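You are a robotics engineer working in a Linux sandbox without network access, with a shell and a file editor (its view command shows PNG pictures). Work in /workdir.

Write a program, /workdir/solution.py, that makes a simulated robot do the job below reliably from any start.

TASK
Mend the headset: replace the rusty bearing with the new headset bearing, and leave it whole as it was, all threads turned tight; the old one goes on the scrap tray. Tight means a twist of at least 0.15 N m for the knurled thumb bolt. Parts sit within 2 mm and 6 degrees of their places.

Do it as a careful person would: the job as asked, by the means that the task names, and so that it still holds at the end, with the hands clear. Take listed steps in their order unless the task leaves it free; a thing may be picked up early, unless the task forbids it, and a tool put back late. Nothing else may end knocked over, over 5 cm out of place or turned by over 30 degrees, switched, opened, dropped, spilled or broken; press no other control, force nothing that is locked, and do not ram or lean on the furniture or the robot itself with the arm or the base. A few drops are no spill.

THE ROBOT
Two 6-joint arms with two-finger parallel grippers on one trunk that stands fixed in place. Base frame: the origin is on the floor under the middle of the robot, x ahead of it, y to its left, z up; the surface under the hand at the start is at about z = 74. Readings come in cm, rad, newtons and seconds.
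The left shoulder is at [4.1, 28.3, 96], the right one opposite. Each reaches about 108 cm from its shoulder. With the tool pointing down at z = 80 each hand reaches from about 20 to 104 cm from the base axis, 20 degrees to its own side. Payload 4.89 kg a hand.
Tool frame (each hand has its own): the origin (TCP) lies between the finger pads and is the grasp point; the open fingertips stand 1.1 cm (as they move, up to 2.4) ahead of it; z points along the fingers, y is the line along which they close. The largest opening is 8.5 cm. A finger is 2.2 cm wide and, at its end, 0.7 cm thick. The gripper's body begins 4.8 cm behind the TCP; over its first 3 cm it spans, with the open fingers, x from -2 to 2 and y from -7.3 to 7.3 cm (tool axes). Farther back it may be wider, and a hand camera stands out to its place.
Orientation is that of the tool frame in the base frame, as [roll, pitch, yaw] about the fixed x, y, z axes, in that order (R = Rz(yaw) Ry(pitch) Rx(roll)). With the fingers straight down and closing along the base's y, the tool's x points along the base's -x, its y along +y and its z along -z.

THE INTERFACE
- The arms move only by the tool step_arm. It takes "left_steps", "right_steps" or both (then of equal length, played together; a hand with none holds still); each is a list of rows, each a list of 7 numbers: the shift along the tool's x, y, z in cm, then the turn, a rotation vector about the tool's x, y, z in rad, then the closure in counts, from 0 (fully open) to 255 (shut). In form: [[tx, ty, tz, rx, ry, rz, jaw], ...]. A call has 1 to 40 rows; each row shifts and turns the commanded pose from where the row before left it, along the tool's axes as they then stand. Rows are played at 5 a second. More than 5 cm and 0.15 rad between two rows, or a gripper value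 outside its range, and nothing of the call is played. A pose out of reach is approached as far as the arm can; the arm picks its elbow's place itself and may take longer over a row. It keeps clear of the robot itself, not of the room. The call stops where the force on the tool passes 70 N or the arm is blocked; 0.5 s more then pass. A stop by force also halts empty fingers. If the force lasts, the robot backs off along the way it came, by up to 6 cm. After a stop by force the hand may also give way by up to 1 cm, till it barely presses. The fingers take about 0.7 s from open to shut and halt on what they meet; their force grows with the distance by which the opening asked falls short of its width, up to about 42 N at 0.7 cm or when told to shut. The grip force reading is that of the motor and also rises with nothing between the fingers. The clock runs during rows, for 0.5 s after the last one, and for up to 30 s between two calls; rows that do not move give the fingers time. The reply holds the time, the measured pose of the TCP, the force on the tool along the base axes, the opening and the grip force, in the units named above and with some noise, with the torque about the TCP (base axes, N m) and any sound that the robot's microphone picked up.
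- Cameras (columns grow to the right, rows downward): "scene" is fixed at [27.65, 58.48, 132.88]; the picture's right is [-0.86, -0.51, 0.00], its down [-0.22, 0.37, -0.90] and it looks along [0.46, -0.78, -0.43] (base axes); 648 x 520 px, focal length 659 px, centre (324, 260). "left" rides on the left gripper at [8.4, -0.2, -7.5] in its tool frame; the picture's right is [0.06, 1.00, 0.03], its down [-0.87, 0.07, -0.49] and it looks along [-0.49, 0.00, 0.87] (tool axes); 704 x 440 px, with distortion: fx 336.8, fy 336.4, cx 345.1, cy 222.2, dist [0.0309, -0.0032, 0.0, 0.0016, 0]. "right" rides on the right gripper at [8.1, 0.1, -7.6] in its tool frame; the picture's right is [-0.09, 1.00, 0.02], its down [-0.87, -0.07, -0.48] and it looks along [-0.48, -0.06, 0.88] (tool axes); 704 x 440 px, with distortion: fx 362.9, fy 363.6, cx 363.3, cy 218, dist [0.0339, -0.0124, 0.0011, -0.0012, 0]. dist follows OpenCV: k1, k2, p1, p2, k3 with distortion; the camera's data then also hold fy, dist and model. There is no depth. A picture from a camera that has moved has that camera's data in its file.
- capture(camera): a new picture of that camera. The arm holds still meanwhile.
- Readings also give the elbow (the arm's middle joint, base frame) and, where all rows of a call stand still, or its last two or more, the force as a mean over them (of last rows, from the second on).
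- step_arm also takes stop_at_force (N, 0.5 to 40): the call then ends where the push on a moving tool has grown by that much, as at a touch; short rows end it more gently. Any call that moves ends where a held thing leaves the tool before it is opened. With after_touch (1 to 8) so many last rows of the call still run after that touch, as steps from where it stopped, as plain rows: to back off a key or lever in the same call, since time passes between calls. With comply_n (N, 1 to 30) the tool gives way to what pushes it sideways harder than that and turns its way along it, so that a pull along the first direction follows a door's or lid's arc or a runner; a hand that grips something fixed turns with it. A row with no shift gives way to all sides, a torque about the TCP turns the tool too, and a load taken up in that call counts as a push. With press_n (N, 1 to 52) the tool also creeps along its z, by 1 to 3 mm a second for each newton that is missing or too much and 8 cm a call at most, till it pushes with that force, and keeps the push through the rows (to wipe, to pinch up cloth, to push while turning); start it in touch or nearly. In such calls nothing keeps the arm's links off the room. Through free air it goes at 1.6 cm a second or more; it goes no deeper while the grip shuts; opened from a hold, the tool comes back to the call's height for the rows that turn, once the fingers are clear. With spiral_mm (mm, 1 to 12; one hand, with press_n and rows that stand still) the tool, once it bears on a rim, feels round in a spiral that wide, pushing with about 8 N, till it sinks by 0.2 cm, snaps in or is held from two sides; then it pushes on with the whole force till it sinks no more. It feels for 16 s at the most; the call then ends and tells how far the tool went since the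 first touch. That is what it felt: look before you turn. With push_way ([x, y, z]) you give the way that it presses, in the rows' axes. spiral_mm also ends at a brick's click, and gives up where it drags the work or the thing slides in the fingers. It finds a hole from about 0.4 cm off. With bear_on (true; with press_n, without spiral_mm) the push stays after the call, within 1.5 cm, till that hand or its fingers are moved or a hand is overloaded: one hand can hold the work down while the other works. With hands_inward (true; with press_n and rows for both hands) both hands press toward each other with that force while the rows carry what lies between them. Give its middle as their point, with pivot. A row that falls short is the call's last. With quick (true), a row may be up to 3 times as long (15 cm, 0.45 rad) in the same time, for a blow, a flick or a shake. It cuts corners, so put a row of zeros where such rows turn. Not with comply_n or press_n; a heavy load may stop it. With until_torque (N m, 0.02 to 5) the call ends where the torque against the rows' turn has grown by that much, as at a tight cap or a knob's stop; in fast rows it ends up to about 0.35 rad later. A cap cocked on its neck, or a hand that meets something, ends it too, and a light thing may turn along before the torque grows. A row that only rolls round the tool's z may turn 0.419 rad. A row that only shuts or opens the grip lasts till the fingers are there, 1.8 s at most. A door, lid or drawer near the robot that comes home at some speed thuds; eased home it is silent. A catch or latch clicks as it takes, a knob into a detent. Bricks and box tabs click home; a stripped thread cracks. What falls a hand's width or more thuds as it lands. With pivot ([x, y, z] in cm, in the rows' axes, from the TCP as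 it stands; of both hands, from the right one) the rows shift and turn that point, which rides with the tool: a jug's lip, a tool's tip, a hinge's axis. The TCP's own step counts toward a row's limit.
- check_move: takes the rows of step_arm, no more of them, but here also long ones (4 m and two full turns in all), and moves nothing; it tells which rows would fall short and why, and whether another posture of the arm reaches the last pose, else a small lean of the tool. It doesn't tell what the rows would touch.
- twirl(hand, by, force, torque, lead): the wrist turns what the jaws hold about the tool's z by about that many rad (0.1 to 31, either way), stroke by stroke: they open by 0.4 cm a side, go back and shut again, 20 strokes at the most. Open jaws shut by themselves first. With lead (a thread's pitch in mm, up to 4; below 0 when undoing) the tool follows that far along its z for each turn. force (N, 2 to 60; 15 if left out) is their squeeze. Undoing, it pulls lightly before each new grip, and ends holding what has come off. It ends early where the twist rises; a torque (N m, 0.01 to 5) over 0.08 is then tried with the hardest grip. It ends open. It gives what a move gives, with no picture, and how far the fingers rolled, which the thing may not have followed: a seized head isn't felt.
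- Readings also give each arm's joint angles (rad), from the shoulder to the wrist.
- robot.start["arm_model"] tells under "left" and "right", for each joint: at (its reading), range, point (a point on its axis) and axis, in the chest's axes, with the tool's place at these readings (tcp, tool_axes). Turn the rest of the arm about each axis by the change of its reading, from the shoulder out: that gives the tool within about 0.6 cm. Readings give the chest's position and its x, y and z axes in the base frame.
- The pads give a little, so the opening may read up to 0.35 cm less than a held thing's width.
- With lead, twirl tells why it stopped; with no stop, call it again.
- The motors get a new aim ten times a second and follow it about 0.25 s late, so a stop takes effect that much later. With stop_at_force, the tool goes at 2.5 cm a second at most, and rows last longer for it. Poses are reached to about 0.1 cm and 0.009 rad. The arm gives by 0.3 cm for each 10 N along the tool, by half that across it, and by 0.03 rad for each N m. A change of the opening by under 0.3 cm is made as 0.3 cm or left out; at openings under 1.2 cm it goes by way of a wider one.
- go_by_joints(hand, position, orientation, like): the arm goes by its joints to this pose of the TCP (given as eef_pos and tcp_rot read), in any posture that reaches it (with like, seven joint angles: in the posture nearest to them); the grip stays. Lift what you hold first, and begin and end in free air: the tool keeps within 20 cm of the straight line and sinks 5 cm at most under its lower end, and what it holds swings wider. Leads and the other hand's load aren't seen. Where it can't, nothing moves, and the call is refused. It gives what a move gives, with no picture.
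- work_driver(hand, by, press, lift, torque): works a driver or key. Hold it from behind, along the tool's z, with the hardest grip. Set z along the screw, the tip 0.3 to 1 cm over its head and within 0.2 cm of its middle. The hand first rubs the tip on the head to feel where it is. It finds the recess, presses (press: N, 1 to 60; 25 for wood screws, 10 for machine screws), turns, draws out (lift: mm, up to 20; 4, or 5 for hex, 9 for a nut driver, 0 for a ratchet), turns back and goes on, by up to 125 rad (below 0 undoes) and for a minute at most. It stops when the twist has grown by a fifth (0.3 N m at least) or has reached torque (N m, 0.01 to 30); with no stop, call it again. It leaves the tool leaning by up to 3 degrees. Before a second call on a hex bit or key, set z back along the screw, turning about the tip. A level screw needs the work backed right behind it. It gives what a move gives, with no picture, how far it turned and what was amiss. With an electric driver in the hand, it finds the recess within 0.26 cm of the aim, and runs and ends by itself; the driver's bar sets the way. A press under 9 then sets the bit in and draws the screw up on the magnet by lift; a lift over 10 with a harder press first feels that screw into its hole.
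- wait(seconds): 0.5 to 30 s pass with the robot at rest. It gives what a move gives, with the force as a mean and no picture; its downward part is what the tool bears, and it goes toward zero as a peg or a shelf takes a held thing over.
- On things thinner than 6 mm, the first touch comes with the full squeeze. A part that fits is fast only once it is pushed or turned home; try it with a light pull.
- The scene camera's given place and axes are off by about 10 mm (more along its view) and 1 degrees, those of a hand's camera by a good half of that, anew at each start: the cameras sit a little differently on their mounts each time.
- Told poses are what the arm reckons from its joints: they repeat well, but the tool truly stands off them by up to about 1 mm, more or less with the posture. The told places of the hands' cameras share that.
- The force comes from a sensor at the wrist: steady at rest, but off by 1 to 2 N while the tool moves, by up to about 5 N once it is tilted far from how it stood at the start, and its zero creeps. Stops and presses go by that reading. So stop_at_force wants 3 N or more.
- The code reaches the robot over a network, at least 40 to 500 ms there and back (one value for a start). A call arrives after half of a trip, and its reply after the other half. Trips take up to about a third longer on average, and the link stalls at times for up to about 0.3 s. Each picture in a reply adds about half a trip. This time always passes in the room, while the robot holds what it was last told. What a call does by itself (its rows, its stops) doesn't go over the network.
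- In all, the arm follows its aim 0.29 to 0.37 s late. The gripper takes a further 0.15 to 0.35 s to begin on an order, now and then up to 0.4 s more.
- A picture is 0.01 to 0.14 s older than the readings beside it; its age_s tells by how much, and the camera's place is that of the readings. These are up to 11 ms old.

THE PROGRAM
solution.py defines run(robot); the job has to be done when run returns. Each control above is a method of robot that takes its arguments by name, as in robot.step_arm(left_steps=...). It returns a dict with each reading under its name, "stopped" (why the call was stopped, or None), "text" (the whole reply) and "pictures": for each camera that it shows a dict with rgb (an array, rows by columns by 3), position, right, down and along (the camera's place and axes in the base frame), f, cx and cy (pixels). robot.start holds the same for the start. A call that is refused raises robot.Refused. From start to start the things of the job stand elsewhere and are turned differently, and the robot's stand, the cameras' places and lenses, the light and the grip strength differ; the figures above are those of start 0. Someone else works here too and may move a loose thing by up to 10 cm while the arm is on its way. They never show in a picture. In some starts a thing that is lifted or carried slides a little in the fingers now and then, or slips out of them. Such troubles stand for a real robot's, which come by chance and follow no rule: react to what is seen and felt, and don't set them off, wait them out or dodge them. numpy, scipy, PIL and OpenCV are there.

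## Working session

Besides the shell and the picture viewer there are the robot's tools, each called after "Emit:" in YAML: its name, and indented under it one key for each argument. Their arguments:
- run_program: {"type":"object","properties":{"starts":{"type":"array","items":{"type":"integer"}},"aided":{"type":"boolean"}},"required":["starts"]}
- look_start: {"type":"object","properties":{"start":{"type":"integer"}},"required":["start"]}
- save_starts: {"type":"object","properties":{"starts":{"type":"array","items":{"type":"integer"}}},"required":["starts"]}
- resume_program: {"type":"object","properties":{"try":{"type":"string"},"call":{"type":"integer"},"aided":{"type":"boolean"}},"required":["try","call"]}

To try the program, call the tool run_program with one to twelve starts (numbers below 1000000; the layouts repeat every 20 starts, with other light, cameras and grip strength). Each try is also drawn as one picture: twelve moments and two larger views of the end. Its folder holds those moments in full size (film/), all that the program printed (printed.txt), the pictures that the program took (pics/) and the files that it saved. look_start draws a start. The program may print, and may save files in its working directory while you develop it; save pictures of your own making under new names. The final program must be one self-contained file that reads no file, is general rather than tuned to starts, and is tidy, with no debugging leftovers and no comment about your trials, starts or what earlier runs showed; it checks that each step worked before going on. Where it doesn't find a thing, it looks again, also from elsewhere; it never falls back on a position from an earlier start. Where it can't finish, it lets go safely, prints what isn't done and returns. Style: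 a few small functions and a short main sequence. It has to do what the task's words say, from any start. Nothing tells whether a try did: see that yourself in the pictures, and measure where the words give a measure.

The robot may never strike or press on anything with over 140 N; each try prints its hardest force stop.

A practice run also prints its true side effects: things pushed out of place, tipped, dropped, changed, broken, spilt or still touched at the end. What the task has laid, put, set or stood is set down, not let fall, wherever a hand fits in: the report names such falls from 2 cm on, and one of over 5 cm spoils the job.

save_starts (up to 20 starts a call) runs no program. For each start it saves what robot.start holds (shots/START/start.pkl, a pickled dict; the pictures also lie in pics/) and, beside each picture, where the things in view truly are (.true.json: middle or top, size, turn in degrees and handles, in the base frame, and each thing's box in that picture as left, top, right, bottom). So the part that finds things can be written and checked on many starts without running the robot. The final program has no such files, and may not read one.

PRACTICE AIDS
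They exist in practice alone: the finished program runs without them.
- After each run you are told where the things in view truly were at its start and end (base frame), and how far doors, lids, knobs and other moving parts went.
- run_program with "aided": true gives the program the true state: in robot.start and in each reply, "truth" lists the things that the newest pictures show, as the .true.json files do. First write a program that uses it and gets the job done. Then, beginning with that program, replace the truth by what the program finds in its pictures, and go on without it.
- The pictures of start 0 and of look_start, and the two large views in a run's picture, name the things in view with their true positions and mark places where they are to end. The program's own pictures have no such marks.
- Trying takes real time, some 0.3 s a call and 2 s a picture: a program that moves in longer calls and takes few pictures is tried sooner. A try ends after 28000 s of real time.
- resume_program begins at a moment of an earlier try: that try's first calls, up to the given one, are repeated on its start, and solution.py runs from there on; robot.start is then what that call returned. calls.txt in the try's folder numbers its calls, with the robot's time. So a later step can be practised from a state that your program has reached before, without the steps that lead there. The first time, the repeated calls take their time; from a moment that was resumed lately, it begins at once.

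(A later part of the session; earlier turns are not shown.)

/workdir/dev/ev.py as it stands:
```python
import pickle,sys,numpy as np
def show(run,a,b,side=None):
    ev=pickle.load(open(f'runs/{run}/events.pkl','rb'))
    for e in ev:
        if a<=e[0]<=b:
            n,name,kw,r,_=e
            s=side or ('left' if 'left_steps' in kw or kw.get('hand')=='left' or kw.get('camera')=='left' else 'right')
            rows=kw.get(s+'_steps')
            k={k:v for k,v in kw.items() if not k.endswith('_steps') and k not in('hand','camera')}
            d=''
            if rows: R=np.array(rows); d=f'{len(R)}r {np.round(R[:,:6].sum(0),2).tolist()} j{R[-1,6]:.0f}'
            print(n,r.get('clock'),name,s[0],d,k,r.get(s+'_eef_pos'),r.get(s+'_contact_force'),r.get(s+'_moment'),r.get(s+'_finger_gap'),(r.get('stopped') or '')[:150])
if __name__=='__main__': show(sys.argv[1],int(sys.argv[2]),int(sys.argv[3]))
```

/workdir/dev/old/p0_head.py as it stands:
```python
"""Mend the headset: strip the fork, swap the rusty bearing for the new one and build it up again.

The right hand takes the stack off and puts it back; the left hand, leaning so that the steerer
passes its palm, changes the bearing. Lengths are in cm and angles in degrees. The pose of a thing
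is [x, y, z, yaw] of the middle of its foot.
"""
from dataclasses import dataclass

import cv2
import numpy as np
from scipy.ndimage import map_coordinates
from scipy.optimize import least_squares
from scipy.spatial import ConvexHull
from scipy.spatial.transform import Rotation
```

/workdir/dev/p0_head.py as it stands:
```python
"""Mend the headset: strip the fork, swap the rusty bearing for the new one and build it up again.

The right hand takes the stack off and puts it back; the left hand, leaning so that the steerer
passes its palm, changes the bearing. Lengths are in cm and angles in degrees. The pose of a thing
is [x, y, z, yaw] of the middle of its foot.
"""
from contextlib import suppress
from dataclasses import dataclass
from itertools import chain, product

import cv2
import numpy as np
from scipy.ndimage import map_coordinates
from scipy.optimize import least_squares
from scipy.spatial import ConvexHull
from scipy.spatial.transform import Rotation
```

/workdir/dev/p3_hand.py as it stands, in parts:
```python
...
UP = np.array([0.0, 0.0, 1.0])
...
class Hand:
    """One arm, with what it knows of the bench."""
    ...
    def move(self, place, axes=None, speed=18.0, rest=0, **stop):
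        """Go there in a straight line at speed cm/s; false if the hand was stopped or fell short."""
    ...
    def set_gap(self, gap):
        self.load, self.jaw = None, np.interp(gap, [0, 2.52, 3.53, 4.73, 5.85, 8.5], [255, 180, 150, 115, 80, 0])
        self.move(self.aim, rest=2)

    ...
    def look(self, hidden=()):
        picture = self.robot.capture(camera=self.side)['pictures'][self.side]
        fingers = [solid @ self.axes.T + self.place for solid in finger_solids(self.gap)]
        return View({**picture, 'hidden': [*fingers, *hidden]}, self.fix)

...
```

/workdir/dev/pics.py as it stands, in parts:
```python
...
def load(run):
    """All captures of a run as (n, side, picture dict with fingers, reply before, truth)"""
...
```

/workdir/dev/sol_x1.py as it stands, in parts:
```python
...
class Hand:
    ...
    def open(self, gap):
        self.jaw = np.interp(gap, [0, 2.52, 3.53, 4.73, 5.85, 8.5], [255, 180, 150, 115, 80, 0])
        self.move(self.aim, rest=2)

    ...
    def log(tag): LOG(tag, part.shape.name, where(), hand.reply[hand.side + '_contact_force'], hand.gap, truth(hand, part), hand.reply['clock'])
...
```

```bash
cd /workdir && python3 - <<'E'
import pickle,glob,numpy as np,re
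for d in sorted(glob.glob('runs/010_*'))[1:]:
    ev={e[0]:e for e in pickle.load(open(d+'/events.pkl','rb'))}
    for l in open(d+'/log.txt'):
        if 'grip rusty' in l:
            n=int(l.split()[0])
            k=n
            while len(ev[k][2].get('left_steps',[]))<8: k-=1
            r0,r=ev[k-1][3],ev[k][3]
            print(d[-2:],k,l.split('38 ')[-1].strip(),r0['left_contact_force'],r['left_contact_force'],r0['left_moment'],r['left_moment'],round(r['clock']-r0['clock'],1),(r['stopped'] or '')[11:17],[ (t['centre'],t['yaw'],t['tilt']) for t in r.get('truth',[]) if t['name']=='fork stand'])
E
python3 dev/ev.py 010_start80 160 168
```

```text
81 154 [-0.01 -0.   -0.03] [-0.5, 1.4, 1.8] [-2.1, 1.2, 2.0] [-0.12, 0.12, -0.09] [-0.1, -0.04, -0.01] 2.8  [([52.8, -23.3, 84.8], -77.0, 0)]
83 152 [ 0.04 -0.01  2.61] [-0.6, 0.2, -0.1] [-0.9, 0.2, -0.7] [-0.01, -0.07, -0.04] [-0.04, -0.16, -0.02] 2.4 row 8  [([60.9, -12.1, 84.0], -85.0, 0)]
83 160 [ 0.06 -0.11  2.68] [-1.0, 0.3, 0.2] [-0.9, -0.1, -0.1] [-0.02, -0.08, -0.03] [0.01, -0.11, -0.01] 2.3 row 8  [([60.9, -12.1, 84.0], -85.0, 0)]
83 168 [-0.02 -0.06  2.54] [-0.4, 0.6, 0.1] [-0.5, 0.5, -0.7] [-0.06, -0.03, -0.07] [-0.07, -0.11, -0.08] 2.4 row 8  [([60.9, -12.1, 84.0], -85.0, 0)]
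83 176 [-0.02 -0.03  0.2 ] [-0.3, 0.7, -0.6] [-0.7, 0.4, -0.2] [-0.09, -0.07, -0.07] [-0.06, -0.09, -0.03] 2.9  [([60.9, -12.1, 84.0], -85.0, 0)]
85 153 [-0.01 -0.03  0.01] [1.1, -0.2, 1.2] [1.0, 0.0, 0.6] [0.09, 0.26, -0.1] [0.03, 0.19, -0.12] 2.7  [([57.0, -7.5, 85.1], -79.0, 0)]
89 152 [ 0.   -0.01 -0.03] [-0.5, 0.0, -1.0] [-0.1, 0.5, -1.2] [0.01, -0.08, 0.02] [-0.07, -0.05, -0.02] 3.0  [([54.3, -4.0, 85.5], -106.0, 0)]
91 164 [ 0.02  0.01 -0.01] [0.1, 0.7, -0.9] [0.0, 1.2, -0.9] [-0.12, -0.06, 0.02] [-0.17, -0.06, -0.04] 3.0  [([65.7, -8.3, 84.8], -66.0, 0)]
93 152 [-0.01 -0.05  2.14] [-0.3, 1.0, -2.5] [-0.3, 1.3, -3.0] [-0.19, -0.24, -0.03] [-0.23, -0.27, -0.06] 2.4 row 9  [([62.3, -6.4, 84.0], -106.0, 0)]
93 160 [-0.05  0.02 -0.02] [-0.2, 1.3, -2.5] [-0.1, 1.0, -2.9] [-0.22, -0.23, -0.06] [-0.2, -0.23, -0.03] 2.8  [([62.3, -6.4, 84.0], -106.0, 0)]
95 168 [-0.01 -0.    2.09] [0.3, 0.3, 2.3] [0.7, 0.3, 2.3] [0.04, 0.2, -0.02] [0.03, 0.28, -0.08] 2.4 row 9  [([61.9, 0.2, 85.4], -84.0, 0)]
95 176 [-0.05  0.02  1.93] [0.0, 1.3, 2.8] [1.3, 1.4, 1.7] [-0.05, 0.23, -0.09] [-0.1, 0.28, -0.17] 2.4 row 9  [([61.9, 0.2, 85.4], -84.0, 0)]
95 184 [0.01 0.05 1.64] [-0.1, 0.7, 1.7] [1.0, 1.1, 1.6] [0.01, 0.12, -0.06] [-0.08, 0.24, -0.13] 2.4 row 9  [([61.9, 0.2, 85.4], -84.0, 0)]
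95 192 [-0.02  0.03  2.17] [0.5, 1.3, 2.5] [1.4, 1.0, 1.7] [-0.07, 0.24, -0.1] [-0.07, 0.3, -0.12] 2.4 row 9  [([61.9, 0.2, 85.4], -84.0, 0)]
95 200 [0.01 0.02 2.12] [1.4, 1.0, 2.7] [0.3, 1.0, 2.2] [-0.03, 0.37, -0.14] [-0.03, 0.22, -0.1] 2.3 row 9  [([61.9, 0.2, 85.4], -84.0, 0)]
96 152 [-0.   -0.01  0.62] [-1.7, 0.4, -0.3] [-1.0, 0.6, 0.2] [-0.07, -0.22, 0.09] [-0.08, -0.1, 0.02] 3.0 row 10 [([67.9, -7.5, 85.2], -103.0, 0)]
96 160 [-0.01  0.01 -0.01] [-0.9, 1.1, 0.2] [-0.7, 0.3, 0.4] [-0.13, -0.11, 0.0] [-0.02, -0.05, 0.09] 2.8  [([67.9, -7.5, 85.2], -103.0, 0)]
97 152 [-0.   -0.05  0.  ] [0.2, 0.5, -0.3] [0.0, 0.4, -0.2] [-0.14, 0.01, -0.02] [-0.13, -0.02, 0.0] 3.1  [([53.7, -9.8, 84.4], -71.0, 0)]
98 154 [-0.03 -0.02  2.05] [-2.0, 3.6, 0.0] [-2.1, 3.3, -0.9] [-0.37, -0.23, -0.19] [-0.39, -0.32, -0.19] 2.8 row 9  [([59.0, -6.0, 85.6], -88.0, 0)]
98 162 [ 0.02 -0.01  2.02] [-1.5, 3.3, 0.2] [-2.0, 3.7, -1.0] [-0.34, -0.17, -0.18] [-0.42, -0.32, -0.22] 2.8 row 9  [([59.0, -6.0, 85.6], -88.0, 0)]
98 170 [0.01 0.   2.5 ] [-1.7, 3.9, 0.3] [-2.0, 3.8, -0.8] [-0.41, -0.19, -0.22] [-0.45, -0.28, -0.22] 2.5 row 8  [([59.0, -6.0, 85.6], -88.0, 0)]
98 178 [ 0.05 -0.02  2.57] [-2.1, 3.6, 0.0] [-1.6, 4.0, -0.4] [-0.38, -0.26, -0.18] [-0.44, -0.21, -0.27] 2.5 row 7  [([59.0, -6.0, 85.6], -88.0, 0)]
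98 186 [ 0.01  0.04 -0.04] [-2.2, 3.9, -0.2] [-1.9, 3.5, 0.0] [-0.43, -0.27, -0.21] [-0.38, -0.22, -0.2] 3.2  [([59.0, -6.0, 85.6], -88.0, 0)]
99 152 [ 0.01 -0.05  0.03] [-2.7, -3.5, -2.5] [-2.4, -3.5, -2.8] [0.33, -0.51, 0.33] [0.33, -0.5, 0.31] 2.7  [([50.7, -21.7, 85.0], -87.0, 0)]
160 546.2 step_arm l 10r [2.82, 0.02, 3.62, -0.0, 0.0, 0.0] j92 {'stop_at_force': 6} [62.42, -6.92, 82.5] [1.2, 0.4, -1.5] [-0.07, 0.06, -0.07] 5.48 
161 547.4 step_arm l 1r [0.13, 0.01, 0.16, 0.0, 0.0, 0.0] j92 {'stop_at_force': 6} [62.41, -6.96, 82.29] [1.3, 0.2, -1.3] [-0.04, 0.12, -0.07] 5.48 
162 548.6 step_arm l 1r [0.13, 0.03, 0.16, 0.0, 0.0, 0.0] j92 {'stop_at_force': 6} [62.45, -6.87, 82.11] [1.1, 0.4, -1.6] [-0.08, 0.06, -0.05] 5.48 
163 550.7 step_arm l 3r [0.0, 0.0, 0.0, 0.0, 0.0, 0.0] j255 {} [62.43, -6.88, 82.12] [1.2, 0.1, -1.6] [-0.04, 0.07, -0.03] 4.04 
164 552.9 step_arm l 6r [-0.92, 0.0, -1.18, 0.0, 0.0, 0.0] j255 {'stop_at_force': 22} [62.44, -6.91, 83.61] [0.9, 0.3, -2.0] [-0.08, -0.01, -0.04] 4.04 
165 556.0 step_arm l 11r [-10.08, 0.01, -12.89, 0.0, 0.0, 0.0] j255 {} [62.48, -6.92, 99.96] [0.7, 0.3, -2.1] [-0.05, -0.02, -0.06] 4.04 
166 558.2 step_arm l 11r [-18.87, 26.37, 14.75, 0.0, 0.0, 0.0] j255 {} [84.22, 3.59, 99.97] [1.1, 0.1, -1.0] [-0.03, 0.06, -0.06] 0.0 stopped in row 7 (left hand): the held thing left the tool; the commanded pose is now the measured one
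167 560.3 step_arm l 3r [0.0, 0.0, 0.0, 0.0, 0.0, 0.0] j92 {} [84.24, 3.62, 99.95] [1.0, -0.1, -1.3] [-0.01, 0.05, -0.02] 5.48 
168 561.5 step_arm l 1r [-0.26, -0.0, -0.33, 0.0, 0.0, 0.0] j92 {} [84.26, 3.6, 100.33] [1.2, 0.0, -1.5] [-0.04, 0.05, -0.06] 5.48 
```

```bash
cd /workdir && grep "new bearing" runs/010_*/log.txt | grep -v "sight\|locate\|hold" | cut -c15-120; python3 dev/ev.py 010_start83 176 182
```

```text
81/log.txt:180 grip new bearing 0 38 [ 0.03 -0.03 -0.02]
81/log.txt:189 ledge new bearing [ 0.03  0.   -1.07] T[52.8,-23.3,93.9] y89 t0
81/log.txt:191 down new bearing 0 [-0.    0.04 -0.07] T[52.8,-23.3,80.0] y89 t0
83/log.txt:202 grip new bearing 0 38 [-0.01  0.   -0.07]
83/log.txt:211 ledge new bearing [-0.01  0.02 -1.  ] T[60.9,-12.1,93.2] y95 t1
83/log.txt:213 down new bearing 0 [-0.   -0.01 -0.04] T[60.9,-12.1,79.2] y95 t0
85/log.txt:179 grip new bearing 0 38 [0.05 0.01 0.02]
85/log.txt:190 ledge new bearing [-0.02  0.   -0.16] T[57.1,-7.5,95.1] y87 t1
85/log.txt:191 spiral new bearing [-0.07  0.02 -8.14] T[57.0,-7.5,87.1] y87 t5
85/log.txt:193 down new bearing 0 [-0.06  0.04 -0.06] T[57.0,-7.5,80.2] y87 t0
89/log.txt:178 grip new bearing 0 38 [-0.07  0.06  0.03]
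89/log.txt:188 ledge new bearing [-0.06  0.04 -0.45] T[54.4,-4.1,95.2] y90 t0
89/log.txt:189 spiral new bearing [-0.03  0.02 -8.43] T[54.4,-4.1,87.3] y90 t1
89/log.txt:191 down new bearing 0 [-0.02  0.03 -0.03] T[54.4,-4.0,80.7] y90 t0
91/log.txt:190 grip new bearing 0 38 [ 0.01  0.02 -0.08]
91/log.txt:199 ledge new bearing [-0.01  0.01 -0.98] T[65.7,-8.3,94.0] y96 t0
91/log.txt:201 down new bearing 0 [-0.02  0.05 -0.02] T[65.8,-8.3,80.0] y96 t0
93/log.txt:186 grip new bearing 0 38 [-0.03  0.04  0.01]
93/log.txt:196 ledge new bearing [-0.06  0.01 -0.88] T[62.4,-6.4,93.3] y94 t0
93/log.txt:198 down new bearing 0 [-0.06 -0.05 -0.02] T[62.3,-6.5,79.2] y94 t0
96/log.txt:186 grip new bearing 0 38 [-0.   -0.01  0.  ]
96/log.txt:195 ledge new bearing [-0.03  0.05 -1.03] T[67.9,-7.5,94.3] y91 t0
96/log.txt:197 down new bearing 0 [-0.05  0.03 -0.06] T[67.9,-7.5,80.3] y91 t0
97/log.txt:178 grip new bearing 0 38 [ 0.03 -0.01  0.01]
97/log.txt:188 ledge new bearing [-0.05  0.05 -0.22] T[53.8,-9.8,94.4] y93 t0
97/log.txt:189 spiral new bearing [-0.05  0.03 -8.23] T[53.8,-9.8,86.3] y93 t0
97/log.txt:191 down new bearing 0 [-0.03  0.03 -0.05] T[53.8,-9.8,79.6] y93 t0
98/log.txt:212 grip new bearing 0 38 [-0.03 -0.04  0.04]
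98/log.txt:222 ledge new bearing [ 0.01  0.05 -0.16] T[59.1,-6.0,95.6] y85 t0
98/log.txt:223 spiral new bearing [ 0.01  0.03 -8.14] T[59.1,-6.0,87.7] y85 t0
98/log.txt:225 down new bearing 0 [ 0.01  0.02 -0.07] T[59.1,-6.0,80.8] y85 t0
99/log.txt:178 grip new bearing 0 38 [0.02 0.02 0.05]
99/log.txt:187 ledge new bearing [ 0.01  0.03 -0.83] T[50.7,-21.8,94.3] y84 t1
99/log.txt:189 down new bearing 0 [-0.02  0.01 -0.07] T[50.7,-21.8,80.1] y84 t1
176 562.0 step_arm l 10r [2.84, -0.02, 3.64, 0.0, -0.0, -0.0] j92 {'stop_at_force': 6} [60.35, -12.03, 81.88] [-0.7, 0.4, -0.2] [-0.06, -0.09, -0.03] 5.45 
177 563.3 step_arm l 1r [0.15, 0.03, 0.2, 0.0, 0.0, -0.0] j92 {'stop_at_force': 6} [60.37, -12.03, 81.66] [-0.4, 0.7, 0.1] [-0.08, -0.03, -0.07] 5.45 
178 564.6 step_arm l 1r [0.15, 0.02, 0.19, 0.0, 0.0, -0.0] j92 {'stop_at_force': 6} [60.36, -12.01, 81.59] [-0.5, 0.4, 0.0] [-0.05, -0.06, -0.05] 5.45 stopped in row 1 (left hand): the force on the tool changed by as much as was asked; the commanded pose now lies on the row's line, as far along as th
179 566.7 step_arm l 3r [0.0, 0.0, 0.0, 0.0, 0.0, 0.0] j255 {} [60.39, -11.94, 81.59] [-0.8, 0.5, 0.3] [-0.04, -0.1, -0.04] 4.05 
180 568.9 step_arm l 6r [-0.92, -0.01, -1.18, 0.0, 0.0, 0.0] j255 {'stop_at_force': 22} [60.37, -11.92, 83.03] [-0.9, 0.9, -0.6] [-0.11, -0.11, -0.09] 4.05 
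181 572.1 step_arm l 11r [-10.07, -0.09, -12.92, 0.0, 0.0, 0.0] j255 {} [60.4, -12.1, 99.43] [-0.6, 0.2, -0.6] [-0.04, -0.09, -0.03] 4.05 
182 575.2 step_arm l 11r [-5.51, 33.32, 4.16, -0.01, -0.0, 0.0] j255 {} [79.27, 16.28, 99.56] [-0.5, 0.4, -0.6] [-0.06, -0.08, -0.05] 4.05 
```

```bash
cd /workdir && python3 - <<'E'
import pickle,glob,numpy as np,re
for d in sorted(glob.glob('runs/010_*'))[1:]:
    ev={e[0]:e for e in pickle.load(open(d+'/events.pkl','rb'))}
    for l in open(d+'/log.txt'):
        if 'down new' in l:
            n=int(l.split()[0])
            r=ev[n-1][3]
            print(d[-2:],n,len(ev[n-1][2]['left_steps']),round(r['left_eef_pos'][2]-ev[n][3]['left_eef_pos'][2],2),(r['stopped'] or '')[11:17],r['left_contact_force'])
E
python3 - <<'E'
import pickle,glob,numpy as np
# every guarded stop with stop_at_force=6, by hand
for d in sorted(glob.glob('/workdir/runs/010_*')):
    ev=pickle.load(open(d+'/events.pkl','rb'))
    print(d[-2:],[(e[0],'l' if 'left_steps' in e[2] else 'r') for e in ev if e[2].get('stop_at_force')==6 and e[3]['stopped']])
E
```

```text
81 191 27 0.53  [-1.4, 1.0, 1.8]
83 213 27 0.48  [-0.6, 0.8, -0.3]
85 193 13 0.59  [0.7, -0.1, 0.5]
89 191 13 0.48  [0.1, 0.0, -1.5]
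91 201 27 0.48  [-0.3, 0.3, -0.5]
93 198 28 0.58  [-0.4, 1.4, -3.2]
96 197 27 0.61  [0.9, 1.6, 0.8]
97 191 13 0.69  [-2.4, 2.2, 0.6]
98 225 13 0.6  [-2.3, 4.0, -0.2]
99 189 28 0.53  [-2.3, -3.3, -2.9]
80 [(152, 'l'), (206, 'l'), (286, 'l')]
81 [(218, 'r')]
83 [(152, 'l'), (160, 'l'), (168, 'l'), (178, 'l')]
85 [(220, 'r')]
89 []
91 [(230, 'r')]
93 [(152, 'l'), (238, 'r')]
95 [(168, 'l'), (176, 'l'), (184, 'l'), (192, 'l'), (200, 'l')]
96 [(152, 'l'), (234, 'r')]
97 [(218, 'r'), (230, 'r')]
98 [(154, 'l'), (162, 'l'), (170, 'l'), (178, 'l')]
99 []
```

```bash
cd /workdir && python3 dev/ev.py 010_start83 301 304 | cut -c1-200; python3 dev/ev.py 010_start91 320 323| cut -c1-200; python3 dev/ev.py 010_start95 88 92| cut -c1-200; sed -n '/^166/,$p' runs/010_start80/log.txt | cut -c1-130; python3 dev/slides.py runs/010_* 2>&1 | tail -20 | cut -c1-200
```

```text
301 867.3 step_arm r 1r [-0.0, -0.0, 0.2, 0.0, -0.0, 0.0] j98 {'stop_at_force': 6} [45.55, -17.56, 77.68] [-0.9, -0.1, 0.1] [0.02, -0.12, -0.01] 5.28 
302 869.5 step_arm r 3r [0.0, 0.0, 0.0, 0.0, 0.0, 0.0] j255 {} [45.54, -17.57, 77.67] [-1.1, -0.1, 0.2] [0.01, -0.09, -0.02] 3.88 
303 871.6 step_arm r 6r [-0.0, 0.0, -1.5, 0.0, 0.0, 0.0] j255 {'stop_at_force': 22} [45.5, -17.56, 79.16] [-0.5, -0.7, -0.8] [0.11, -0.05, -0.01] 3.88 
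304 873.2 step_arm r 14r [-0.0, 0.0, -21.01, 0.0, 0.0, 0.0] j255 {} [45.54, -17.54, 85.24] [-0.6, 0.0, 0.4] [0.0, -0.07, -0.01] 0.0 stopped in row 5 (right hand): the held thing left the tool; the com
320 916.8 step_arm r 1r [-0.01, -0.01, 0.22, 0.0, 0.0, -0.0] j111 {'stop_at_force': 6} [63.34, -23.72, 77.94] [0.1, -0.4, 0.2] [0.0, 0.04, 0.0] 4.81 
321 919.0 step_arm r 3r [0.0, 0.0, 0.0, 0.0, 0.0, 0.0] j255 {} [63.33, -23.72, 77.94] [0.1, -0.5, 0.4] [0.03, 0.05, 0.01] 3.48 
322 921.1 step_arm r 6r [0.0, -0.01, -1.5, 0.0, 0.0, 0.0] j255 {'stop_at_force': 22} [63.36, -23.72, 79.46] [0.5, 0.1, -0.9] [-0.04, 0.13, 0.01] 3.48 
323 924.6 step_arm r 14r [0.02, -0.12, -20.99, 0.0, 0.0, 0.0] j255 {} [63.34, -23.67, 99.76] [0.6, 0.1, -1.2] [-0.05, 0.11, 0.02] 2.18 stopped in row 14 (right hand): the held thing left the tool; the
88 368.7 step_arm r 3r [0.0, 0.0, 0.0, 0.0, 0.0, 0.0] j255 {} [61.96, 0.19, 94.9] [-3.9, 0.9, 0.1] [-0.08, -0.17, 0.0] 3.88 
89 370.6 step_arm r 6r [0.0, 0.0, -1.5, 0.0, 0.0, 0.0] j255 {'stop_at_force': 22} [61.98, 0.2, 96.38] [-0.1, 0.7, -1.9] [-0.08, -0.02, 0.0] 3.88 
90 372.1 step_arm r 4r [0.02, 0.01, -5.16, 0.0, 0.0, 0.0] j255 {} [62.0, 0.21, 101.55] [-0.4, 0.5, -2.1] [-0.07, -0.09, 0.01] 3.88 
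91 374.1 step_arm r 6r [6.73, 15.83, 0.04, 0.0, -0.01, 0.0] j255 {} [46.77, -7.94, 101.52] [0.2, 0.2, -1.4] [-0.03, -0.01, 0.01] 3.88 
92 375.9 step_arm r 7r [0.02, -0.03, 18.98, 0.0, 0.0, -0.0] j255 {} [46.88, -7.87, 82.59] [0.4, 0.7, 0.8] [-0.1, 0.04, 0.01] 0.0 stopped in row 7 (right hand): the held thing left the tool; the comman
166 TROUBLE the rusty bearing slipped out of the hand T[77.8,1.1,75.0] y-112 t152
170 follow [-0.    0.03  0.    0.07] 0.90
173 locate rusty bearing [  83.2     2.36   74.88 -104.89] 0.31 0 0
173 locate rusty bearing [  82.82    2.55   76.16 -104.89] 0.33 0 0
176 sight rusty bearing [  63.71   -5.84   76.16 -104.89] 0.71
179 locate rusty bearing [  63.22   -5.3    76.16 -104.89] 0.18 -45 38
179 locate rusty bearing [  62.42   -5.99   73.68 -104.89] 0.21 -45 38
182 sight rusty bearing [  78.02    1.67   74.88 -104.89] 0.56
185 locate rusty bearing [  77.99    1.6    74.88 -104.89] 0.32 0 0
185 locate rusty bearing [  78.51    1.47   73.68 -104.89] 0.40 0 0
188 sight rusty bearing [  63.33   -5.62   76.16 -104.89] 0.75
191 locate rusty bearing [  61.28   -2.97   76.16 -104.89] 0.13 -30 38
191 locate rusty bearing [  65.82   -8.2    73.68 -104.89] 0.29 -30 38
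194 sight rusty bearing [  78.5     1.81   73.68 -104.89] 0.46
197 locate rusty bearing [  78.53    1.42   73.68 -104.89] 0.44 0 0
197 locate rusty bearing [  78.53    1.42   73.68 -104.89] 0.44 0 0
200 sight rusty bearing [  63.05   -5.9    76.16 -104.89] 0.47
203 locate rusty bearing [  61.67   -4.82   76.16 -104.89] 0.06 -15 38
203 locate rusty bearing [  64.51   -6.37   74.88 -104.89] 0.37 -15 38
206 grip rusty bearing 0 38 [ 0.02 -0.    0.19]
207 hold rusty bearing [ 1.3  -0.05  2.49] 2.80
207 TROUBLE the rusty bearing was not gripped T[77.8,1.1,75.0] y-112 t152
211 follow [-0.01  0.04  0.    0.17] 0.88
214 locate rusty bearing [  83.18    2.32   74.88 -104.89] 0.28 0 0
214 locate rusty bearing [  82.8     2.52   76.16 -104.89] 0.34 0 0
217 sight rusty bearing [  63.71   -5.86   76.16 -104.89] 0.78
220 locate rusty bearing [  63.11   -5.31   76.16 -104.89] 0.16 -45 38
220 locate rusty bearing [  62.06   -4.43   74.88 -104.89] 0.19 -45 38
223 sight rusty bearing [  78.01    1.65   74.88 -104.89] 0.58
226 locate rusty bearing [  78.01    1.55   74.88 -104.89] 0.33 0 0
226 locate rusty bearing [  78.54    1.46   73.68 -104.89] 0.38 0 0
229 sight rusty bearing [  63.69   -5.78   74.88 -104.89] 0.72
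232 locate rusty bearing [  61.83   -4.87   74.88 -104.89] 0.21 -45 38
232 locate rusty bearing [  62.04   -6.64   73.68 -104.89] 0.23 -45 38
235 sight rusty bearing [  78.52    1.79   73.68 -104.89] 0.44
238 locate rusty bearing [  78.54    1.43   73.68 -104.89] 0.38 0 0
238 locate rusty bearing [  78.54    1.43   73.68 -104.89] 0.38 0 0
241 sight rusty bearing [  65.74   23.69   73.68 -104.89] 0.24
247 grip rusty bearing 0 38 [ 0.   -0.   -0.05]
248 hold rusty bearing [ 1.16 -0.04  2.32] 2.80
248 TROUBLE the rusty bearing was not gripped T[77.8,1.1,75.0] y-112 t152
252 follow [-0.04  0.03  0.    0.1 ] 0.90
255 locate rusty bearing [  83.17    2.29   74.88 -104.89] 0.34 0 0
255 locate rusty bearing [  83.17    2.29   74.88 -104.89] 0.34 0 0
258 sight rusty bearing [  63.75   -6.03   74.88 -104.89] 0.78
261 locate rusty bearing [  61.8    -4.77   74.88 -104.89] 0.18 -60 38
261 locate rusty bearing [  62.22   -2.82   76.16 -104.89] 0.21 -60 38
264 sight rusty bearing [  78.02    1.67   74.88 -104.89] 0.56
267 locate rusty bearing [  78.06    1.66   74.88 -104.89] 0.32 0 0
267 locate rusty bearing [  78.56    1.5    73.68 -104.89] 0.38 0 0
270 sight rusty bearing [  63.85   -5.77   74.88 -104.89] 0.73
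273 locate rusty bearing [  61.81   -4.87   74.88 -104.89] 0.19 -60 38
273 locate rusty bearing [  61.5    -6.81   73.68 -104.89] 0.21 -60 38
276 sight rusty bearing [  78.53    1.82   73.68 -104.89] 0.43
279 locate rusty bearing [  78.52    1.4    73.68 -104.89] 0.36 0 0
279 locate rusty bearing [  78.52    1.4    73.68 -104.89] 0.36 0 0
282 sight rusty bearing [  65.94   23.32   74.88 -104.89] 0.24
286 grip rusty bearing 0 38 [0.01 0.01 1.28]
286 TROUBLE the fingers do not get round the rusty bearing T[77.8,1.1,75.0] y-112 t152
010_start80 166 l rusty bearing [18.25 -4.67 14.59] tilt 0 152 gap 0.0 [77.8, 1.1, 75.0] [-18.9  26.4  14.8] stopped in row 7 (left hand): the held thing left the tool; the commanded pose is now the  
010_start81 139 r head tube [0.28 0.02 0.03] tilt 0 3 gap 4.8 [38.8, -40.3, 102.0] [15.1 17.4  0. ]  
010_start81 205 r head tube [0.13 0.09 0.13] tilt 0 2 gap 4.8 [38.9, -40.8, 101.9] [  0.   -0.2 -21. ]  
010_start83 304 r handlebar stem [0.22 0.07 7.58] tilt 0 0 gap 0.0 [45.7, -19.8, 76.2] [ -0.   0. -21.] stopped in row 5 (right hand): the held thing left the tool; the commanded pose is now the 
010_start91 323 r top cap [ 0.29  0.58 21.8 ] tilt 0 2 gap 2.18 [63.2, -24.0, 75.6] [  0.   -0.1 -21. ] stopped in row 14 (right hand): the held thing left the tool; the commanded pose is now th 
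010_start95 54 r knurled thumb bolt [-0.    0.24 -0.01] tilt 1 1 gap 2.51 [61.9, 0.2, 99.1] [0. 0. 0.]  
010_start95 92 r handlebar stem [-2.29  0.61  3.58] tilt 0 0 gap 0.0 [46.3, -7.8, 77.6] [ 0. -0. 19.] stopped in row 7 (right hand): the held thing left the tool; the commanded pose is now the 
```

```bash
cd /workdir && cp solution.py dev/sol_010.py && cat dev/p0_head.py dev/p1_shapes.py dev/p2_vision.py dev/p3_hand.py > solution.py && cat >> solution.py <<'E'

def run(robot):
    np.set_printoptions(precision=2, suppress=True, linewidth=200)
    h = Hand(robot, 'left', (42, 30, 112), {})
    h.jaw = 92
    top = h.place.copy(); axes = h.axes.copy(); goal = top - 5 * UP
    fwd = axes[:, 2] * [1, 1, 0]; fwd /= np.linalg.norm(fwd); side = np.cross(UP, fwd)
    for k in range(1, 13):
        h.move(top - 0.4 * k * UP, axes, 2.5, rest=2)
        print(round(h.place[2] - goal[2], 2), h.reply['left_mean force'], h.reply['left_moment'])
        if k in (6, 7): h.look(); robot.capture(camera='scene')
    for name, off, gap in [('0', 0 * UP, 5.48), ('back', -0.3 * fwd, 5.48), ('fwd', 0.2 * fwd, 5.48), ('wide', 0 * UP, 6.5), ('narrow', 0 * UP, 4.9)]:
        out = []
        h.move(top + off, axes, 8, rest=1); h.set_gap(gap)
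        for k in range(3):
            h.move(top + off, axes, 8, rest=1)
            h.move(goal + off + 0.4 * UP, axes, 2.5, stop_at_force=6)
            out.append((round(float(h.place[2] - goal[2]), 2), bool(h.reply['stopped'])))
        print(name, out)
    h.move(top, axes, 8)
E
```

```text
(no output)
```

Emit:
resume_program:
  try: "010_start95"
  call: 167
  aided: true

```text
start 95: the program ran to its end; ended at 611 s after 57 calls; force stops 0; side effects: none; picture: runs/011_start95/film.png
truly, at the start (base frame, cm): headset bearing middle [77.3, 13.1, 76.8], turned 94.0 degrees; head tube middle [61.8, 1.9, 84.9], turned -84.0 degrees; bearing cover middle [61.9, 0.2, 89.8], turned -84.0 degrees; headset spacer middle [61.9, 0.2, 90.8], turned -84.0 degrees; handlebar stem middle [62.1, -1.9, 93.4], turned -84.0 degrees; top cap middle [61.9, 0.2, 95.4], turned -84.0 degrees; knurled thumb bolt middle [61.9, 0.2, 95.5], turned -84.0 degrees; scrap tray middle [92.8, 16.3, 75.7], turned 171.0 degrees; fork stand middle [61.9, 0.2, 85.4], turned -84.0 degrees; headset board middle [57.8, -2.7, 76.5], turned -74.0 degrees
truly, at the end (base frame, cm): headset bearing middle [77.3, 13.1, 76.8], turned 94.0 degrees; head tube middle [52.2, -20.9, 80.1], turned -85.0 degrees; bearing cover middle [43.1, 7.6, 76.1], turned -79.0 degrees; headset spacer middle [44.6, 0.3, 76.2], turned -81.0 degrees; handlebar stem middle [47.1, -10.0, 77.6], turned -84.0 degrees; top cap middle [61.6, -19.9, 76.2], turned -84.0 degrees; knurled thumb bolt middle [69.8, -16.1, 78.1], turned -85.0 degrees; rusty bearing middle [62.0, 0.2, 80.6], turned -84.0 degrees; scrap tray middle [92.8, 16.3, 75.7], turned 171.0 degrees; fork stand middle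 [61.9, 0.2, 85.4], turned -84.0 degrees; headset board middle [57.8, -2.7, 76.5], turned -74.0 degrees; headset leaflet middle [93.2, -21.2, 87.7], turned -94.0 degrees; yellow cycling jersey middle [69.1, -58.7, 77.9], its own corners (two of the hem, then the upper outer ends) [[72.1, -64.4, 74.5], [67.0, -59.8, 74.5], [69.4, -48.0, 74.5], [72.9, -55.9, 74.5]], the middle of its top edge [71.2, -56.9, 82.1], 17% lying open
4.61 [1.15, 0.16, 2.49] [0.05, 0.31, -0.04]
4.2 [1.09, 0.72, 2.38] [-0.02, 0.3, -0.1]
3.8 [1.23, 0.43, 2.16] [0.0, 0.3, -0.08]
3.39 [1.32, 0.18, 1.62] [0.04, 0.29, -0.04]
2.94 [1.21, 0.6, 2.05] [-0.04, 0.25, -0.1]
2.61 [1.17, 1.07, 2.36] [-0.07, 0.31, -0.11]
2.27 [0.36, 0.86, 3.05] [-0.06, 0.24, -0.09]
1.85 [-0.24, 0.91, 2.44] [-0.03, 0.09, -0.04]
1.39 [-0.79, 1.03, 2.98] [-0.06, 0.13, -0.08]
1.04 [-0.48, 1.17, 2.78] [-0.05, 0.11, -0.08]
0.6 [-0.99, 1.52, 3.67] [-0.05, 0.15, -0.07]
0.25 [-1.58, 1.62, 3.49] [-0.09, 0.07, -0.08]
0 [(2.63, True), (2.64, True), (2.59, True)]
back [(0.4, False), (0.44, False), (0.44, False)]
fwd [(2.77, True), (2.76, True), (2.72, True)]
wide [(2.63, True), (2.51, True), (2.11, True)]
narrow [(2.47, True), (2.64, True), (2.66, True)]
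```

```bash
cd /workdir && ls runs/010_start80/pics | grep png | tr '\n' ' '; cat dev/sheet.py dev/pics.py dev/vis.py
```

```text
000_left.png 000_right.png 000_scene.png 003_right.png 006_right.png 008_right.png 011_right.png 013_right.png 025_right.png 030_left.png 033_left.png 036_left.png 038_left.png 173_left.png 181_left.png 196_left.png 200_left.png 203_left.png 206_left.png 209_left.png 213_left.png 216_left.png 219_left.png 222_left.png 226_left.png 229_left.png 232_left.png 240_left.png 244_left.png 247_left.png 250_left.png 253_left.png 257_left.png 260_left.png 263_left.png 266_left.png 269_left.png 273_left.png 284_left.png 287_left.png 291_left.png 294_left.png 297_left.png 300_left.png 303_left.png 307_left.png 310_left.png 313_left.png 316_left.png import sys,cv2,numpy as np,pickle
def load(f):
    return cv2.cvtColor(pickle.load(open(f,'rb'))['rgb'],cv2.COLOR_RGB2BGR) if f.endswith('pkl') else cv2.imread(f)
def sheet(ims,cols,out='tmp/a.jpg',scale=1):
    h=max(i.shape[0] for i in ims);w=max(i.shape[1] for i in ims)
    rows=-(-len(ims)//cols);m=np.zeros((rows*h,cols*w,3),np.uint8)
    for k,i in enumerate(ims): m[k//cols*h:k//cols*h+i.shape[0],k%cols*w:k%cols*w+i.shape[1]]=i
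    cv2.imwrite(out,cv2.resize(m,None,fx=scale,fy=scale,interpolation=cv2.INTER_AREA if scale<1 else cv2.INTER_CUBIC),[cv2.IMWRITE_JPEG_QUALITY,92])
if __name__=='__main__':
    sheet([load(f) for f in sys.argv[3:]],int(sys.argv[1]),scale=float(sys.argv[2]))
import pickle,glob,json,re
from vis import *
def load(run):
    """All captures of a run as (n, side, picture dict with fingers, reply before, truth)"""
    ev=pickle.load(open(f'/workdir/runs/{run}/events.pkl','rb'))
    files=sorted((f for f in glob.glob(f'/workdir/runs/{run}/pics/*.png') if '/000_' not in f),key=lambda f:int(f.split('/')[-1].split('_')[0]))
    out=[];k=0
    for n,name,kw,r,cams in ev:
        if name!='capture': last=r; continue
        s=kw['camera']; p=dict(cams[s]); p['rgb']=cv2.imread(files[k])[...,::-1].copy(); k+=1
        A=Rotation.from_euler('xyz',last[s+'_tcp_rot']).as_matrix()
        p['fingers']=p['hidden']=[q@A.T+last[s+'_eef_pos'] for q in finger_solids(last[s+'_finger_gap'])]
        out.append((n,s,p,last,{t['name']:t for t in r.get('truth',[])}))
    return out
def surveys(run):
    o=[]
    for l in open(f'/workdir/runs/{run}/log.txt'):
        if ' survey ' in l: o.append([np.array([float(x) for x in m.split()]) for m in re.findall(r'\[(.*?)\]',l)])
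    return o
import pickle,glob,sys
exec(''.join(open('/workdir/dev/'+f).read() for f in ('p0_head.py','p1_shapes.py','p2_vision.py')))
from sheet import sheet
np.set_printoptions(precision=2,suppress=True,linewidth=170)
Z=np.zeros(6)
def P(f,gap=8.5):
    p=pickle.load(open(f,'rb'))
    if isinstance(p,dict) and 'rot' in p and 'fingers' not in p: p['fingers']=[Rotation.from_euler('xyz',p['rot']).apply(s)+p['tcp'] for s in finger_solids(gap)]
    return p
def draw(view,items,crop=None,k=3,label=''):
    im=cv2.resize(view.picture['rgb'][...,::-1],None,fx=k,fy=k,interpolation=cv2.INTER_CUBIC)
    for s,p in items:
        pts,_=outline(view,s,p); uv=view.project(placed(pts,p))
        for u in uv: cv2.circle(im,tuple(np.round((u+.5)*k-.5).astype(int)),1,(0,255,0),-1)
    if crop:
        c=((uv.min(0)+uv.max(0))/2*k) if len(uv) else np.array([350,220])*k; im=cv2.getRectSubPix(im,(int(crop*k),int(crop*k)),tuple(map(float,c)))
    cv2.putText(im,label,(3,14),0,.5,(0,255,255),1)
    return im
```

```bash
cd /workdir && python3 dev/sheet.py 2 0.9 runs/010_start80/pics/{173,200,209,213}_left.png
```

```text
(no output)
```

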